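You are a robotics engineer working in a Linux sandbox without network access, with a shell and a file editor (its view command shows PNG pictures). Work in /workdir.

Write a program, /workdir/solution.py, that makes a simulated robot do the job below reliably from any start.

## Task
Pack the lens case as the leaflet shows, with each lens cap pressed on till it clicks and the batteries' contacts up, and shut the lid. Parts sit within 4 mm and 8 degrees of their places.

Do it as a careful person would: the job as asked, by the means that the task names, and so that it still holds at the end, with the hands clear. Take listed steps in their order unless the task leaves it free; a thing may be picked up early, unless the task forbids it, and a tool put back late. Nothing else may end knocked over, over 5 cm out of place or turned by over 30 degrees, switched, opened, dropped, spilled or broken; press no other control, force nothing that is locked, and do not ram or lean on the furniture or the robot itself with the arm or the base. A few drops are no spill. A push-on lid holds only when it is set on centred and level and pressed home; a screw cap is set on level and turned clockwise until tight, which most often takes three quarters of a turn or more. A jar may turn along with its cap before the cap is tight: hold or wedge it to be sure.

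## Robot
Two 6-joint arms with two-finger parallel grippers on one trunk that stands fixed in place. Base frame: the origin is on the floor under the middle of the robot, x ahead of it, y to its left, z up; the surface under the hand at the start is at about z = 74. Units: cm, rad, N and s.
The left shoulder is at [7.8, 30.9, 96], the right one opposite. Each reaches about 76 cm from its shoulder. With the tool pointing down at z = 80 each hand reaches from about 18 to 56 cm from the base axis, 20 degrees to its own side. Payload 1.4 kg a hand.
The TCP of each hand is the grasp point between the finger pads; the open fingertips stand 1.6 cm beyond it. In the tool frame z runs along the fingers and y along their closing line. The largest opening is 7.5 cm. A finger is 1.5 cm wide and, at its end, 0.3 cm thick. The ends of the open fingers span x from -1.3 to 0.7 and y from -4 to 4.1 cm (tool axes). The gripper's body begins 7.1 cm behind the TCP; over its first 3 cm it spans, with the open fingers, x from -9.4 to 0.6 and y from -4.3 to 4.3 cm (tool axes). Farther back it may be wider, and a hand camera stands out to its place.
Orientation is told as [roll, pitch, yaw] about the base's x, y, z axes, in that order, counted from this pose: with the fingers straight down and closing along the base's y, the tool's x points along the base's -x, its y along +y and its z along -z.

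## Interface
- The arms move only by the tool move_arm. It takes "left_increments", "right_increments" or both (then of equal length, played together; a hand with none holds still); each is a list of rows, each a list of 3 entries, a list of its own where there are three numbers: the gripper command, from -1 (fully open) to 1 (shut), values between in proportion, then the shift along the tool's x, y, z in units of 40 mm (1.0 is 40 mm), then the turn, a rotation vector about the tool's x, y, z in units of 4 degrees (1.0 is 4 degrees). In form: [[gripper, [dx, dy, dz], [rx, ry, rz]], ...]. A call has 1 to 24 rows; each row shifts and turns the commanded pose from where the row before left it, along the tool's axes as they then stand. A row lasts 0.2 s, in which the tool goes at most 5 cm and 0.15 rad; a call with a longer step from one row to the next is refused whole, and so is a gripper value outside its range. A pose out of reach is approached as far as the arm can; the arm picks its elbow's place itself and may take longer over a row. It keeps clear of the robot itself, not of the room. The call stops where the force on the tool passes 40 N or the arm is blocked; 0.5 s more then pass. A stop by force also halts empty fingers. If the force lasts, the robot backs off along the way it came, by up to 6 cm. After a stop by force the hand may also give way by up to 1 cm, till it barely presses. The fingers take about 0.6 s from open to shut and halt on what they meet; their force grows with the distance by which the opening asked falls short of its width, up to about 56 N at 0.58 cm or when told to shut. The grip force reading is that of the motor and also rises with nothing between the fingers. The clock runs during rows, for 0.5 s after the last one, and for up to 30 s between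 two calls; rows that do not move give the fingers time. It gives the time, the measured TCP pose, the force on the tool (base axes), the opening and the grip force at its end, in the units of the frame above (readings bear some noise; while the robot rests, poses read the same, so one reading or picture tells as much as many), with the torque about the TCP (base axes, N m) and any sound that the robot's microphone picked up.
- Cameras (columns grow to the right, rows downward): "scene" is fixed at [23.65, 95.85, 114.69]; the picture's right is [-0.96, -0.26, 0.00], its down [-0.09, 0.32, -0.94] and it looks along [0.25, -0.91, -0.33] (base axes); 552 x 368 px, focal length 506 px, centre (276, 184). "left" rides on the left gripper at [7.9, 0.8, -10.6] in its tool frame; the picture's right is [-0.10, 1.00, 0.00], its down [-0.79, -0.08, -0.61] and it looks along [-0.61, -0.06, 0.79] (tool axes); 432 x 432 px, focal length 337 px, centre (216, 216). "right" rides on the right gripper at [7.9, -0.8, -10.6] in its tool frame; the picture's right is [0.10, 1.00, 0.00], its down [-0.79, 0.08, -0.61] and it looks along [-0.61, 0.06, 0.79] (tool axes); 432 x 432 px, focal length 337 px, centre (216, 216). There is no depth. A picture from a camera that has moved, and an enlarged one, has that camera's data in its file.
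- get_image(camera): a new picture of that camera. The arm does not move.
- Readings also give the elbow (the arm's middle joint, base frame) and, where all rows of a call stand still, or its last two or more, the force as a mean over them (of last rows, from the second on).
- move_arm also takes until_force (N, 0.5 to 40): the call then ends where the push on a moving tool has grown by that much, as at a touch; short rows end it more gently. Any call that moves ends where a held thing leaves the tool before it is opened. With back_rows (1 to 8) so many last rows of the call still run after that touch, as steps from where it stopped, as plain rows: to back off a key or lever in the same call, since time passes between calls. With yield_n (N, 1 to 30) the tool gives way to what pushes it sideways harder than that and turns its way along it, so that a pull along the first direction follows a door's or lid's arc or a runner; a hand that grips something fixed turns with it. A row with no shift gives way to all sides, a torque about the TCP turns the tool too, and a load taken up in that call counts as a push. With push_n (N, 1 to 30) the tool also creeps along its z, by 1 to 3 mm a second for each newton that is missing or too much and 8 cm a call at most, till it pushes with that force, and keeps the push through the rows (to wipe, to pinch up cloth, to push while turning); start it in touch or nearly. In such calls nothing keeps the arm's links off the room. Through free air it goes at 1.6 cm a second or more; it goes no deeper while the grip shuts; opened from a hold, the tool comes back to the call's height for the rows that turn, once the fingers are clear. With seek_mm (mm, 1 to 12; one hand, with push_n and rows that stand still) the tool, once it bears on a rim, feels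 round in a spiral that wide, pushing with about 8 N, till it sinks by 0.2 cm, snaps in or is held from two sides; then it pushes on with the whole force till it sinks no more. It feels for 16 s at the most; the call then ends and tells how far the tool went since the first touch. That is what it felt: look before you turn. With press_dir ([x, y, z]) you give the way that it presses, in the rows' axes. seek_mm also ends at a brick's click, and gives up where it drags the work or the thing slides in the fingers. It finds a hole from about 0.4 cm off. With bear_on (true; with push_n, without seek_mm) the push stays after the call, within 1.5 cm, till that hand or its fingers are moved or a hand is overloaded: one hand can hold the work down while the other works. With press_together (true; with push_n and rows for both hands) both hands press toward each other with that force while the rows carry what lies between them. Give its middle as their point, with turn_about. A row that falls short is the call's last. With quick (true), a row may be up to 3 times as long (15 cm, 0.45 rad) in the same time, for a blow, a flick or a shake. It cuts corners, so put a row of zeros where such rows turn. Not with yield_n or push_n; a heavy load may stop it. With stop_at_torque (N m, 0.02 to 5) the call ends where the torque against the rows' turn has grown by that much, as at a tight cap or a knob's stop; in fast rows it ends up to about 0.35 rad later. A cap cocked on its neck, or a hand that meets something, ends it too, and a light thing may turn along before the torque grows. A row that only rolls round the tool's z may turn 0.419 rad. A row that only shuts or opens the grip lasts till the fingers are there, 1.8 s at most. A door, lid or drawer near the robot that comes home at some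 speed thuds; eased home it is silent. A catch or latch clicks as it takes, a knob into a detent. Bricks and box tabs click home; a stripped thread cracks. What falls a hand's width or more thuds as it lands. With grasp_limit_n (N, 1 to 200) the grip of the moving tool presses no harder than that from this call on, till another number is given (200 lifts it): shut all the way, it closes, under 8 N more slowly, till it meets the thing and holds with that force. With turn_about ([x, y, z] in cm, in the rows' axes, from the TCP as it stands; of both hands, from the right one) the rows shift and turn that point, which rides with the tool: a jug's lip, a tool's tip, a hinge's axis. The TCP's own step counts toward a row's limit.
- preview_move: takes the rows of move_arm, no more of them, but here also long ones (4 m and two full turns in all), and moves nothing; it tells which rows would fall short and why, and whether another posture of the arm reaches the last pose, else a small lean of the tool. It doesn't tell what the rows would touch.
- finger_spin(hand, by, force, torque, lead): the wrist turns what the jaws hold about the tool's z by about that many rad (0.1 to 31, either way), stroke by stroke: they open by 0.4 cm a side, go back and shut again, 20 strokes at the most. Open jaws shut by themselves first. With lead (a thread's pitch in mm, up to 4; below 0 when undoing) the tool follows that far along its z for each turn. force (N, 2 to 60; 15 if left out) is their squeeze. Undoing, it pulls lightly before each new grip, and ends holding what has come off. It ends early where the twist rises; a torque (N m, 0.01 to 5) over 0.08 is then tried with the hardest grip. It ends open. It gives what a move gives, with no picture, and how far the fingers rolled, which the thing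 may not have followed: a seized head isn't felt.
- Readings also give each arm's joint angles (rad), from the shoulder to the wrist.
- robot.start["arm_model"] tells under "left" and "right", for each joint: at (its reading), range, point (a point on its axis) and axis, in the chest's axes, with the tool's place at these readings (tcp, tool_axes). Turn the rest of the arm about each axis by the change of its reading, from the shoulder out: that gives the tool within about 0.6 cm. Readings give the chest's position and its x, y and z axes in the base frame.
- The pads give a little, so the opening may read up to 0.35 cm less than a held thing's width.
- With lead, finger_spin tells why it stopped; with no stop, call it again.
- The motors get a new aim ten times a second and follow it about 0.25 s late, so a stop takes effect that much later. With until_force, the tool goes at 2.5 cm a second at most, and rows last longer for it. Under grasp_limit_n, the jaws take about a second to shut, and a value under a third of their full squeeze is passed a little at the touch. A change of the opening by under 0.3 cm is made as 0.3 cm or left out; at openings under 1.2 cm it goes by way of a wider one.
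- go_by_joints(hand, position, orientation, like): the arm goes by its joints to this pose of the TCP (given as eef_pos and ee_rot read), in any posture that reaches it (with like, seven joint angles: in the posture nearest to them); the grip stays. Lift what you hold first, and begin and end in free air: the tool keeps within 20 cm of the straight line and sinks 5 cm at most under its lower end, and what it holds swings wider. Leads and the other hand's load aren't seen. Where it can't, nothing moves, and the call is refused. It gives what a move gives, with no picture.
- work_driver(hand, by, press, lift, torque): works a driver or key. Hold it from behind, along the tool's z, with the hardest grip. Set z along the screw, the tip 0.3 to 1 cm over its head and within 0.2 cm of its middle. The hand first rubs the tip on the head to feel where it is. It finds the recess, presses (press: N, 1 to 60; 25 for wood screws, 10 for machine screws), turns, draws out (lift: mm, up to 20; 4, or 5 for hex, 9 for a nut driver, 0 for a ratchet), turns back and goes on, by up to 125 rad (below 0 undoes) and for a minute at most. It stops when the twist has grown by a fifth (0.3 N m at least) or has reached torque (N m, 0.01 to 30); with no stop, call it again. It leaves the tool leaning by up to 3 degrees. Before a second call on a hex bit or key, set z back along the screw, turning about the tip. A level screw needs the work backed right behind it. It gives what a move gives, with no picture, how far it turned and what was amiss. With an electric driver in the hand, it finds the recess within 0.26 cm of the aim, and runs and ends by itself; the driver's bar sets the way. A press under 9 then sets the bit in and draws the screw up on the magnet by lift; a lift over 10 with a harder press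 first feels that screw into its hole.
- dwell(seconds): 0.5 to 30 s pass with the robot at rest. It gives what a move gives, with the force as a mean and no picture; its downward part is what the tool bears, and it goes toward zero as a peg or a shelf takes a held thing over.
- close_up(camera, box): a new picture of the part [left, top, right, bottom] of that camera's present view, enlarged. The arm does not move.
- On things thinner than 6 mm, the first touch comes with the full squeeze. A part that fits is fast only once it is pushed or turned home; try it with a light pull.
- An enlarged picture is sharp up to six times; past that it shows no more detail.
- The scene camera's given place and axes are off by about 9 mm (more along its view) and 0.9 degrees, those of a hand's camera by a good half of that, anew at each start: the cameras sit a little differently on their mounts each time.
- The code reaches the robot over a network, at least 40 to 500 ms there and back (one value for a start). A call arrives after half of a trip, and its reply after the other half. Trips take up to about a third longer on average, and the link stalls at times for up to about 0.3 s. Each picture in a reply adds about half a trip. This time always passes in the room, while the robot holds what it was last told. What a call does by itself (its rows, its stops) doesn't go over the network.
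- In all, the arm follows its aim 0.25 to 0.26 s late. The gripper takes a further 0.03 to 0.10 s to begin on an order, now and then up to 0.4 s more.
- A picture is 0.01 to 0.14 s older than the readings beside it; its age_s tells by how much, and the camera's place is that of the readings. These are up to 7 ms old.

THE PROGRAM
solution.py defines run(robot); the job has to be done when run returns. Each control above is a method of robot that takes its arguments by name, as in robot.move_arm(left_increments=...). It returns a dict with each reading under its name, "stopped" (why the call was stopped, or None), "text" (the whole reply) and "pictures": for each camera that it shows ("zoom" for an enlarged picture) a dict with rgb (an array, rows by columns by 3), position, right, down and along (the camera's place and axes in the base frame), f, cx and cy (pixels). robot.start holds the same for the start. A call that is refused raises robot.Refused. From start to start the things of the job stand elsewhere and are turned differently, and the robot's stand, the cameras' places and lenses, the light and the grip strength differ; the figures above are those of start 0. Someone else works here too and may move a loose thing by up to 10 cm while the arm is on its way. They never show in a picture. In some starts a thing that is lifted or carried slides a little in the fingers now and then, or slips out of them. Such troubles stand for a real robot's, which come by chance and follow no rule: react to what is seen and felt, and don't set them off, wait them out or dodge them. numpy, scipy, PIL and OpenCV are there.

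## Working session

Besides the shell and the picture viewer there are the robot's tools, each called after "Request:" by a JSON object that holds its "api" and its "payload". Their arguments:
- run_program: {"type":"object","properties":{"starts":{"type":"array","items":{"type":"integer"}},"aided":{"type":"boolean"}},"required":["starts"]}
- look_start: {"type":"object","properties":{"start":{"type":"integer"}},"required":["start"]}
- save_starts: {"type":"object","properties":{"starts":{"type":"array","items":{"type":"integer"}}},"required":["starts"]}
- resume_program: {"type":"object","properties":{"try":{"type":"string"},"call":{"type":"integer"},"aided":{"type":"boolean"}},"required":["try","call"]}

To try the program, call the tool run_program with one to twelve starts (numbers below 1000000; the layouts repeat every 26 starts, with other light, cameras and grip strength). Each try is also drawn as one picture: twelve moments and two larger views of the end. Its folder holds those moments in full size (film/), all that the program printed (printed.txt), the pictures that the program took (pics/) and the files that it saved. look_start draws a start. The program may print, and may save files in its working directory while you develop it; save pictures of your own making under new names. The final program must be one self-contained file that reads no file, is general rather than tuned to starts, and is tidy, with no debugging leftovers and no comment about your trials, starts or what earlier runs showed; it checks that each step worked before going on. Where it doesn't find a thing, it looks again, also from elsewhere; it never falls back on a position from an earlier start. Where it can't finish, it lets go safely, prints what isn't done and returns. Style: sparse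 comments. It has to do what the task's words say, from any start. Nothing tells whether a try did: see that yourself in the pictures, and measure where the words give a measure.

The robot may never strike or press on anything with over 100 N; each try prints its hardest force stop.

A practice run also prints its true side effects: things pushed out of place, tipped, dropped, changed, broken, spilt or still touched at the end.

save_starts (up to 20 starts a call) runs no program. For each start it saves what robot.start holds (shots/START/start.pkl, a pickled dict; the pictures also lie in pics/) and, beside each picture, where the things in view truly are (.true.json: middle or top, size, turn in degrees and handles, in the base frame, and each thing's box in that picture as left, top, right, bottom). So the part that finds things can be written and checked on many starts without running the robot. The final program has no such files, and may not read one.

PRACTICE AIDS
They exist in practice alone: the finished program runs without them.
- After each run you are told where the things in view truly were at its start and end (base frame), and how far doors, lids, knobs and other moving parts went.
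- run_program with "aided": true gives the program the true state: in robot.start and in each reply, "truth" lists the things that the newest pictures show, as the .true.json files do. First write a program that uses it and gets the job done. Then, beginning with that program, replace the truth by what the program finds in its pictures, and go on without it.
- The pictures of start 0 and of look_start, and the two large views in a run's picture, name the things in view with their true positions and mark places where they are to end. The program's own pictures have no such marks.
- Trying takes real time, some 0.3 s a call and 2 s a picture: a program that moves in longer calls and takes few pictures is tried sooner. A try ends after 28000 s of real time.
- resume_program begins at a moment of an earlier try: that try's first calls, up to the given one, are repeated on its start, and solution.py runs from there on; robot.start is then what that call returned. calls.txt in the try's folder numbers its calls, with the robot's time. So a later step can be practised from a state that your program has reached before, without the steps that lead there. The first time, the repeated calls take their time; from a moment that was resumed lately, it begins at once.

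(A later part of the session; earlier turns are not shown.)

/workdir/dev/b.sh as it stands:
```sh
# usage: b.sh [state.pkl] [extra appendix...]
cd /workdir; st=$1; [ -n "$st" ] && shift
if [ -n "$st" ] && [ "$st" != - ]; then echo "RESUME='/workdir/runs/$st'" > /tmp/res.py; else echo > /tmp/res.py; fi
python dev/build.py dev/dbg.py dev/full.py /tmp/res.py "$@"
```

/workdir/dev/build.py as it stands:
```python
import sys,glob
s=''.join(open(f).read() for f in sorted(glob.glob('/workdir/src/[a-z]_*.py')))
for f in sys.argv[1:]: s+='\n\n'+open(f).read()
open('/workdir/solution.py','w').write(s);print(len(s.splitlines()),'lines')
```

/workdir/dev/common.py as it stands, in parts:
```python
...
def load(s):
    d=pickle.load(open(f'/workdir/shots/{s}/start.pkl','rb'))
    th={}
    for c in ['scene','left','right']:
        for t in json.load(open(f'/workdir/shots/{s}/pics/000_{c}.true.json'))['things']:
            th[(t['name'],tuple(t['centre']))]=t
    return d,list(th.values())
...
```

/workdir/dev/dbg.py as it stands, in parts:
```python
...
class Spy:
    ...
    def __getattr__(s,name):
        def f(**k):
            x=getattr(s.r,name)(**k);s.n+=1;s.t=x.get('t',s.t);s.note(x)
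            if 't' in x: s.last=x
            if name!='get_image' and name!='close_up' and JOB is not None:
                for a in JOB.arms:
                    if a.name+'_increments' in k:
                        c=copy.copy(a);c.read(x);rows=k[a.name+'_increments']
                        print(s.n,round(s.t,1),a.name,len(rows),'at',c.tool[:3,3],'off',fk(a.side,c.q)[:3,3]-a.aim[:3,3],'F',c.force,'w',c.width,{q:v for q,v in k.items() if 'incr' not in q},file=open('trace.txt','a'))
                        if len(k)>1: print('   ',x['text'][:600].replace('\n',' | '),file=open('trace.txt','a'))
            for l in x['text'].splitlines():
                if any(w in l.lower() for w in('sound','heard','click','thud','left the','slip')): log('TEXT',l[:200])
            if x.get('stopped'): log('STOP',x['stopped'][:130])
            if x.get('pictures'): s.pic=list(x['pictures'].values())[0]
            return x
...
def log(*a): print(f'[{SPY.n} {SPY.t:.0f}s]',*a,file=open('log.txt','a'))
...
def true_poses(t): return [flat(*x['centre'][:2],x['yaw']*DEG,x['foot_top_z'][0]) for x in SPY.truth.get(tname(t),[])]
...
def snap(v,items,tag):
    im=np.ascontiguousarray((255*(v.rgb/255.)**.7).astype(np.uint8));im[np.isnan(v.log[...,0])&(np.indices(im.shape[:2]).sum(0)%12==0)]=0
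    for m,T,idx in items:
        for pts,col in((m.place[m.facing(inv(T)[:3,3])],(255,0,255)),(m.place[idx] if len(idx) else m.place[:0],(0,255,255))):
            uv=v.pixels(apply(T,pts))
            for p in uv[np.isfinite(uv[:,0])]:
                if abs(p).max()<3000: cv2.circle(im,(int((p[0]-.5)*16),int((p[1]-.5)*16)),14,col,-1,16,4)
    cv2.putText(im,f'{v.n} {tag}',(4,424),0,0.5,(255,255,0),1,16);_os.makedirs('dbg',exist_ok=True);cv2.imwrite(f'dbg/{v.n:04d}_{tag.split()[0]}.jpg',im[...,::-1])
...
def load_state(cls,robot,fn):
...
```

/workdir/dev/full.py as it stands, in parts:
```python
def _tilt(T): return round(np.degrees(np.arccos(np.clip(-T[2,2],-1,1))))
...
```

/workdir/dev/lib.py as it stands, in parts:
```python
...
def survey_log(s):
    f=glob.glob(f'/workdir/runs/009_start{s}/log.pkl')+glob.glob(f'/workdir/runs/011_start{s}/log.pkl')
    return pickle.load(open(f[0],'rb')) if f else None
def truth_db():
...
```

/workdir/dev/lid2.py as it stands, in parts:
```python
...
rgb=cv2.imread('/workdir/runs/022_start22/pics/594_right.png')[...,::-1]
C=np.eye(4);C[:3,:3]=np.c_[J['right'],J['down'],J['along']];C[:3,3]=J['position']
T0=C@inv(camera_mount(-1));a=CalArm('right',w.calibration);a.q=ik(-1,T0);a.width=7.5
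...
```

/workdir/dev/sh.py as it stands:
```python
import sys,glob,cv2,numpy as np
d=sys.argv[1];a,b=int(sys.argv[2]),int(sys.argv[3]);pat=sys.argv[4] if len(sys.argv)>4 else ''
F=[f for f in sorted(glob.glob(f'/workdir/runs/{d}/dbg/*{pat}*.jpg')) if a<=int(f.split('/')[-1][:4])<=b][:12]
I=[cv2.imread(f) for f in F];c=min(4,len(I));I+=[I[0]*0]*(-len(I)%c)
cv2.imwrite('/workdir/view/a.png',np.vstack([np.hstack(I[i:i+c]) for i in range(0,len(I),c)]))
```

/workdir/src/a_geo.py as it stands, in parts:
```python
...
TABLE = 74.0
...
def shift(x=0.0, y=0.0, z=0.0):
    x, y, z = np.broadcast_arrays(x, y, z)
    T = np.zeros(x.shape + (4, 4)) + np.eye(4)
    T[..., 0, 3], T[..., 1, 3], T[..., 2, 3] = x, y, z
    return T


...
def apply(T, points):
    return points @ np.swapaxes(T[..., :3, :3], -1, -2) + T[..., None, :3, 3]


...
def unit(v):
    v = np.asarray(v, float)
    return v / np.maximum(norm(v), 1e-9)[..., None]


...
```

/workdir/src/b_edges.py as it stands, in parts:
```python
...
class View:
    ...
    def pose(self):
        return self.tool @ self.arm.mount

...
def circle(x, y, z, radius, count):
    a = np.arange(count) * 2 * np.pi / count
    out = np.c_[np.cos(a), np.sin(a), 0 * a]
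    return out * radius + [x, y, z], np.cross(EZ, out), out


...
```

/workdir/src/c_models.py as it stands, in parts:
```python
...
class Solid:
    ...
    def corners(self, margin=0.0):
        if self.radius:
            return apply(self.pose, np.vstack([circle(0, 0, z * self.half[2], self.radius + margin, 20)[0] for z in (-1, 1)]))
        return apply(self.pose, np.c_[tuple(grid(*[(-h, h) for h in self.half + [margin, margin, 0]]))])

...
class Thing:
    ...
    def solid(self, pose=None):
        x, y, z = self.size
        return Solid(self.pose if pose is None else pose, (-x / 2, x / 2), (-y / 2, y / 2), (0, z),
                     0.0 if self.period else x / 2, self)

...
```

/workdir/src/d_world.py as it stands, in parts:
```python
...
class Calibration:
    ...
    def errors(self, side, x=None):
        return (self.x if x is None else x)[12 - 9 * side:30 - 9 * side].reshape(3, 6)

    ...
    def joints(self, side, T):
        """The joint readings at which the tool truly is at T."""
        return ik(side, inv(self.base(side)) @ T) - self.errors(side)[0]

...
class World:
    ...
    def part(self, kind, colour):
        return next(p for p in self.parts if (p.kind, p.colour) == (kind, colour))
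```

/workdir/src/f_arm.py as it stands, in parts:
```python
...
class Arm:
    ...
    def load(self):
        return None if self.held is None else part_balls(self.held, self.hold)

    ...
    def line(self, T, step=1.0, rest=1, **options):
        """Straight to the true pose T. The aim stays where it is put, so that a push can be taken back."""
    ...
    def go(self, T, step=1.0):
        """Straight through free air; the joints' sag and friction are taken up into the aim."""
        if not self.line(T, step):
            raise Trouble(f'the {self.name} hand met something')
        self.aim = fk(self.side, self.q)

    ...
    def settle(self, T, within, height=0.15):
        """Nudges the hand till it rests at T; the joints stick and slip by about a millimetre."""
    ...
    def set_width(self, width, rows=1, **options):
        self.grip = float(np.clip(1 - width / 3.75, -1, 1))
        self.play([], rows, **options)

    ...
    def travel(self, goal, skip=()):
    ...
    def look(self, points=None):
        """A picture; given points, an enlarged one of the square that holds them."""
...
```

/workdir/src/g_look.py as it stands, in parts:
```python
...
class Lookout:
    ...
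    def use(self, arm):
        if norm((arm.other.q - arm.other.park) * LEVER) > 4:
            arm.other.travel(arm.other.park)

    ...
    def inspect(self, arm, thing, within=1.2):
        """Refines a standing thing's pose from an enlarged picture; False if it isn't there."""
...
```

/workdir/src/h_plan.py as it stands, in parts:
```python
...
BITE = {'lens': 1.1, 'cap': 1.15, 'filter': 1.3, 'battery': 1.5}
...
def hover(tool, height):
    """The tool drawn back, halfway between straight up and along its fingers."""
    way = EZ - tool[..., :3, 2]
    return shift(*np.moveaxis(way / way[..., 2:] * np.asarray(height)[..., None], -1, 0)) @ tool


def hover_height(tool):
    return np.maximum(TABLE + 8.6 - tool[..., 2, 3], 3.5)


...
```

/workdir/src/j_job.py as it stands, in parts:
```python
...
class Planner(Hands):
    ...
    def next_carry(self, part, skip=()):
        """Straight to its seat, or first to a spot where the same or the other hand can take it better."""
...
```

View /workdir/view/a.png

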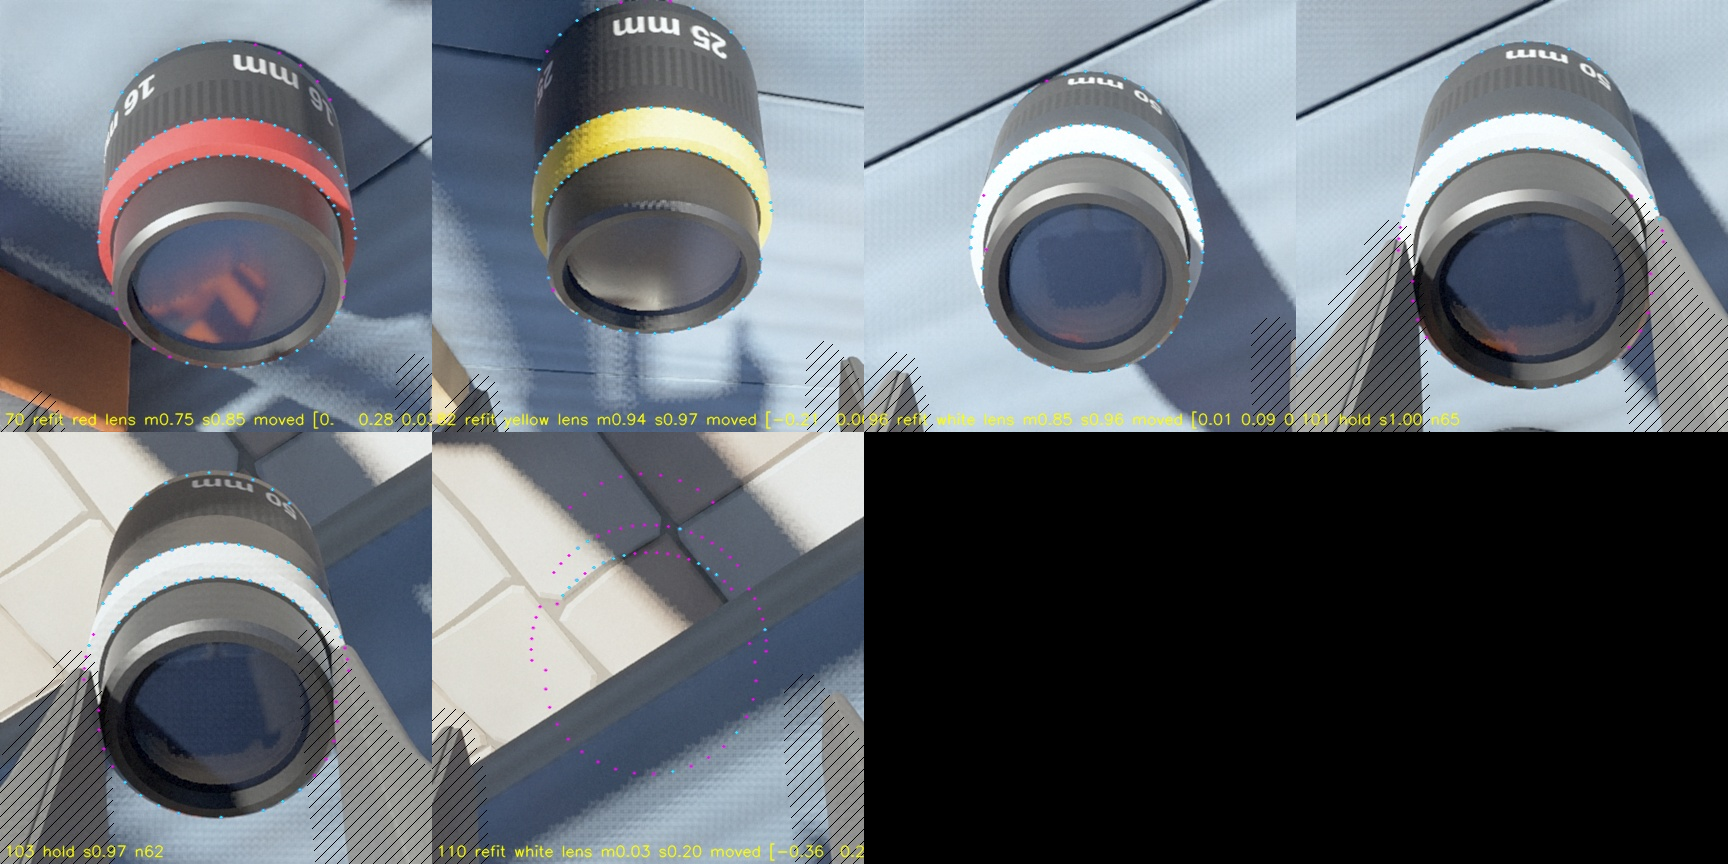

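```bash
cd /workdir; ls runs/023_start3/*.pkl | head -3; cat > dev/x6.py <<'E'
def run(robot):
    j=load_state(Packer,robot,'/workdir/runs/023_start3/state66.pkl');w=j.world
    try:
        log(w.calibration.errors(1)*[[57.3]*6,[1,1,1,57.3,57.3,57.3],[1,1,1,57.3,57.3,57.3]])
        p=w.part('lens','yellow');c=j.next_carry(p);arm=c.arm;j.use(arm);arm.set_width(0,4,grasp_limit_n=40)
        tool=p.pose@c.grip;arm.travel(arm.joints(hover(tool,hover_height(tool))));j.inspect(arm,p);tool=p.pose@c.grip
        def low(): return (apply(arm.tool,np.array([[0.62,0,1.62],[-0.55,0,1.64]]))[:,2]).min()
        log('lens',p.pose[:3,3],'tilt',_tilt(c.grip))
        T=shift(*(1.3*unit(tool[:3,2]*[1,1,0])))@tool
        arm.go(shift(z=2)@T);arm.settle(shift(z=2)@T,.15)
        for z in np.arange(1.8,-0.5,-0.3):
            arm.line(shift(z=z)@T,0.3,3);log('top touch',round(z,2),'tip above lens top',round(low()-p.pose[2,3]-p.size[2],2),arm.force)
        arm.line(shift(z=3)@T);T=shift(-8,2,0)@T;arm.go(shift(z=3)@T);T=shift(z=TABLE-low()+0)@arm.tool
        arm.go(shift(z=1.5)@T)
        for z in np.arange(1.2,-1.3,-0.3):
            arm.line(shift(z=z)@T,0.3,3);log('table touch',round(z,2),'tip above table',round(low()-TABLE,2),arm.force)
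        arm.line(shift(z=8)@T)
        for col,bite in(('yellow',2.2),('red',2.2),('green',2.2)):
            BITE['lens']=bite;p=w.part('lens',col);c=j.next_carry(p);arm.set_width(7.5,4)
            tool=p.pose@c.grip;arm.travel(arm.joints(hover(tool,hover_height(tool))));j.inspect(arm,p);tool=p.pose@c.grip
            arm.go(hover(tool,2.5));arm.go(tool,0.6);arm.settle(tool,.15,.12);a=true_poses(p)[0];b=arm.tool
            snap(arm.look(p.solid().corners(1.5)),[],'before');arm.set_width(0,6);v=arm.look(p.solid().corners(1.5));snap(v,[],'after')
            log(col,_tilt(c.grip),'width',arm.width,'lens moved',(true_poses(p)[0]-a)[:3,3],'hand moved',(arm.tool-b)[:3,3]);arm.set_width(7.5,4);arm.go(hover(tool,6))
    except Exception: _tb.print_exc()
E
bash dev/b.sh - dev/x6.py
cd dev; cat > table.py <<'E'
from lib import *
ims=[]
xs,ys=np.meshgrid(np.arange(95,5,-0.4),np.arange(75,-75,-0.4),indexing='ij');P=np.c_[xs.ravel(),ys.ravel(),0*xs.ravel()+74]
for s in range(26):
    st=pickle.load(open(f'/workdir/shots/{s}/start.pkl','rb'));acc=[]
    pics=[l['pic'] for l in survey_log(s) or []]+[st['pictures'][k] for k in('left','right')]
    for p in pics:
        X=(P-p['position'])@np.c_[p['right'],p['down'],p['along']];uv=(X[:,:2]/np.maximum(X[:,2:],1e-3)*p['f']+[p['cx'],p['cy']]).reshape(*xs.shape,2).astype(np.float32)
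        im=np.asarray(p['rgb'],np.float32).copy();im[250:]=np.nan;im[170:,:150]=np.nan;im[170:,280:]=np.nan
        acc.append(cv2.remap(im,uv[...,0],uv[...,1],1,borderValue=(np.nan,)*3))
    import warnings;warnings.simplefilter('ignore')
    im=np.nan_to_num(np.nanmedian(acc,0)).astype(np.uint8).copy()
    for x in (20,30): cv2.line(im,(0,int((95-x)/.4)),(375,int((95-x)/.4)),(255,255,0),1)
    for t in truth_db()[s]: cv2.circle(im,(int((75-t['centre'][1])/.4),int((95-t['centre'][0])/.4)),2,(255,0,255),-1)
    cv2.putText(im,str(s),(3,18),0,.6,(255,255,255),2);ims.append(im)
ims+=[ims[0]*0]*4
cv2.imwrite('/workdir/view/a.png',np.vstack([np.hstack(ims[i:i+5]) for i in range(0,30,5)])[:1350,:,::-1])
E
python table.py
```

```text
runs/023_start3/state157.pkl
runs/023_start3/state223.pkl
runs/023_start3/state282.pkl
2100 lines
```

Request:
{"api": "resume_program", "payload": {"try": "023_start3", "call": 66, "aided": true}}

```text
start 3: the program ran to its end; ended at 240 s after 71 calls; force stops 0; side effects: none; picture: runs/024_start3/film.png
truly, at the start (base frame, cm): lens case middle [49.5, -6.2, 75.9], turned -83.0 degrees; red-ringed lens middle [54.7, 16.9, 76.4], turned -73.0 degrees; yellow-ringed lens middle [44.4, 42.1, 76.6], turned -91.0 degrees; green-ringed lens middle [39.7, 30.7, 76.7], turned 96.0 degrees; white-ringed lens middle [46.1, 21.9, 76.9], turned 140.0 degrees; orange filter middle [58.5, 26.3, 77.1], turned -73.0 degrees; blue filter middle [56.0, 34.3, 77.1], turned -73.0 degrees; grey filter middle [57.3, 30.3, 77.1], turned -73.0 degrees; camera battery middle [40.3, -37.9, 76.6], turned -8.0 degrees; camera battery middle [41.4, -25.9, 76.6], turned -177.0 degrees; red lens cap middle [64.6, -43.3, 74.7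], turned 179.0 degrees; yellow lens cap middle [70.2, -25.2, 74.7], turned -78.0 degrees; green lens cap middle [56.1, -34.7, 74.7], turned 12.0 degrees; white lens cap middle [47.6, -45.0, 74.7], turned -123.0 degrees; lens case lid middle [65.3, -4.3, 85.5], turned to 108.0 degrees (shut 0.0, open 108.0); filter rack middle [57.3, 30.3, 75.0], turned -73.0 degrees
truly, at the end (base frame, cm): lens case middle [49.5, -6.2, 75.9], turned -83.0 degrees; red-ringed lens middle [54.7, 18.4, 76.4], turned -75.0 degrees; yellow-ringed lens middle [44.3, 42.2, 76.6], turned -92.0 degrees; green-ringed lens middle [41.2, 31.9, 76.7], turned 122.0 degrees; white-ringed lens middle [43.5, 18.4, 76.9], turned 125.0 degrees; blue filter middle [56.0, 34.3, 77.1], turned -73.0 degrees; grey filter middle [57.3, 30.3, 77.1], turned -73.0 degrees; camera battery middle [40.3, -37.9, 76.6], turned -8.0 degrees; camera battery middle [41.4, -25.9, 76.6], turned -177.0 degrees; red lens cap middle [64.6, -43.3, 74.7], turned 179.0 degrees; yellow lens cap middle [70.2, -25.2, 74.7], turned -78.0 degrees; green lens cap middle [56.1, -34.7, 74.7], turned 12.0 degrees; white lens cap middle [47.6, -45.0, 74.7], turned -123.0 degrees; filter rack middle [57.3, 30.3, 75.0], turned -73.0 degrees; leaflet middle [79.7, 29.1, 87.3], turned -74.0 degrees; lens case lid middle [65.3, -4.3, 85.5], turned to 108.0 degrees (shut 0.0, open 108.0)
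truly, parts that move: lens case lid turns from 0 (shut) to 108 (open) degrees: 108 at the start, 108 to 108 on the way, 108 at the end
```

View /workdir/view/a.png

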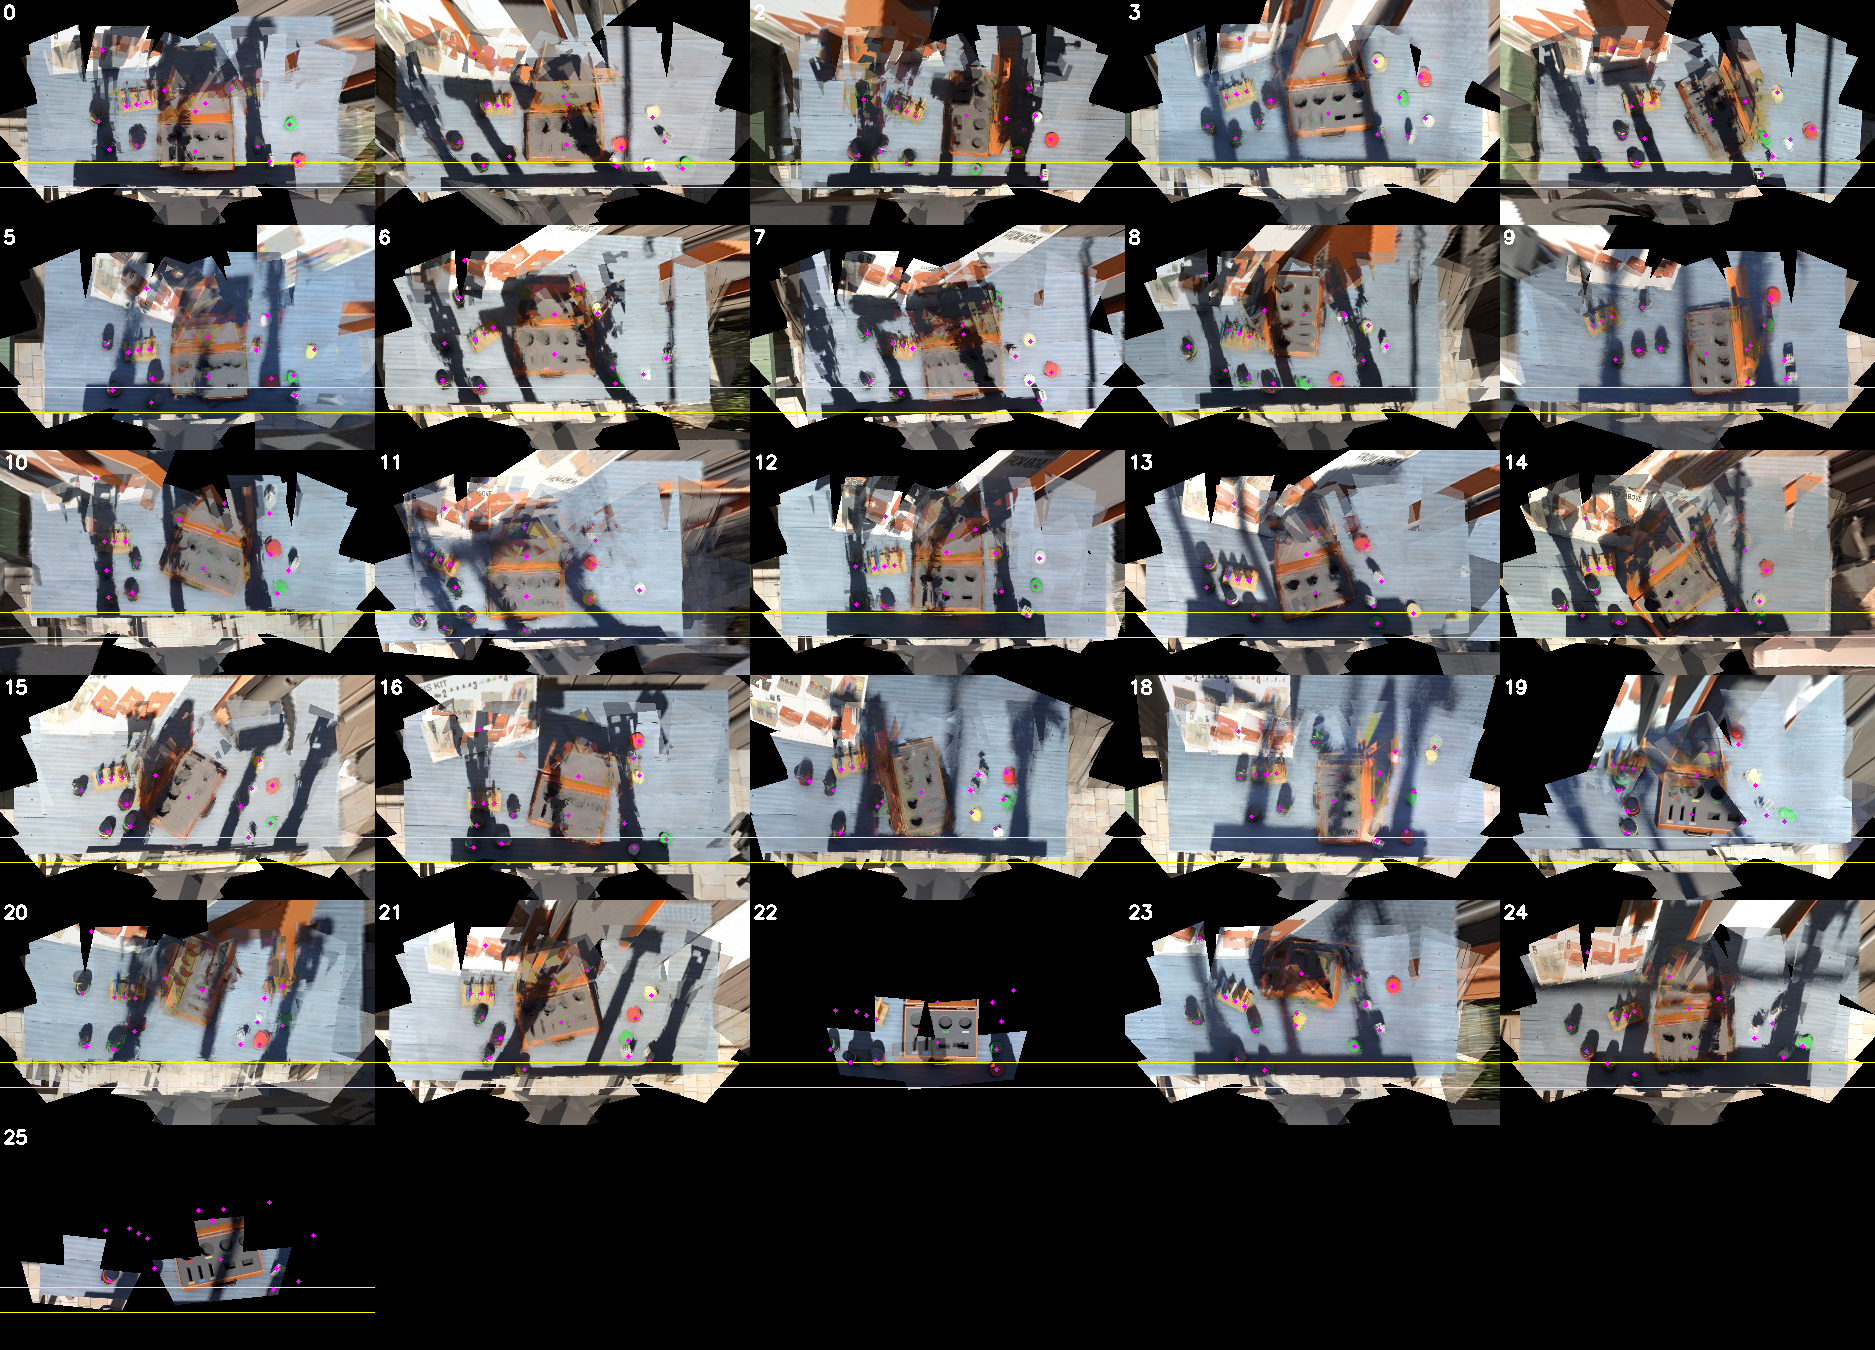

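```bash
cd /workdir; cat runs/024_start3/log.txt | cut -c1-150; python dev/sh.py 024_start3 0 999 'e[fr]'
```

```text
[66 0s] [[-0.05  1.33 -0.62 -0.59 -1.13  0.08]
 [ 0.08 -0.18 -0.58  0.31 -0.05  0.  ]
 [ 0.42  0.33  0.16 -0.44 -0.45  0.39]]
[70 124s] refit yellow lens m0.94 s0.99 moved [-0.2  -0.08 -0.02]
[70 124s] lens [44.37 42.38 73.98] tilt 32
[74 130s] top touch 1.8 tip above lens top 0.69 [ 0.3 -0.9 -1. ]
[75 132s] top touch 1.5 tip above lens top 0.72 [-0.1 -0.1  0.6]
[76 133s] top touch 1.2 tip above lens top 0.37 [0.1 1.8 1.2]
[77 135s] top touch 0.9 tip above lens top 0.06 [-0.6  1.   0.7]
[78 137s] top touch 0.6 tip above lens top -0.23 [-0.7  0.2  1.6]
[79 138s] top touch 0.3 tip above lens top -0.48 [-0.1  0.   0.4]
[80 140s] top touch -0.0 tip above lens top -0.58 [-0.5  0.9  2.5]
[81 142s] top touch -0.3 tip above lens top -0.62 [-1.   0.4  2.8]
[85 150s] table touch 1.2 tip above table 1.13 [-2.1 -0.2  0.4]
[86 152s] table touch 0.9 tip above table 0.82 [-0.4  0.   1.3]
[87 153s] table touch 0.6 tip above table 0.6 [0.8 0.1 1.2]
[88 155s] table touch 0.3 tip above table 0.29 [-0.3  0.3  1.1]
[89 156s] table touch -0.0 tip above table 0.02 [-0.8  0.4  1.9]
[90 158s] table touch -0.3 tip above table -0.36 [-1.2  0.8 -0.2]
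[91 160s] table touch -0.6 tip above table -0.57 [ 0.3 -0.2  1.4]
[92 161s] table touch -0.9 tip above table -0.71 [-1.5 -0.8  5.3]
[93 163s] table touch -1.2 tip above table -0.73 [-4.3 -1.2 10.3]
[97 172s] refit yellow lens m0.67 s0.79 moved [0.1  0.1  0.45]
[102 179s] yellow 16 width 4.4 lens moved [-0.1  0.1  0. ] hand moved [-0.01  0.04  0.06]
[107 189s] refit red lens m0.55 s0.89 moved [-0.36 -0.03  0.23]
[124 213s] red 16 width 4.12 lens moved [0.  1.5 0. ] hand moved [-0.13  0.66 -0.1 ]
[130 226s] refit green lens m0.78 s0.94 moved [-0.41 -0.55 -0.  ]
[135 234s] green 40 width 0.0 lens moved [1.5 1.2 0. ] hand moved [-0.02  0.1  -0.15]
```

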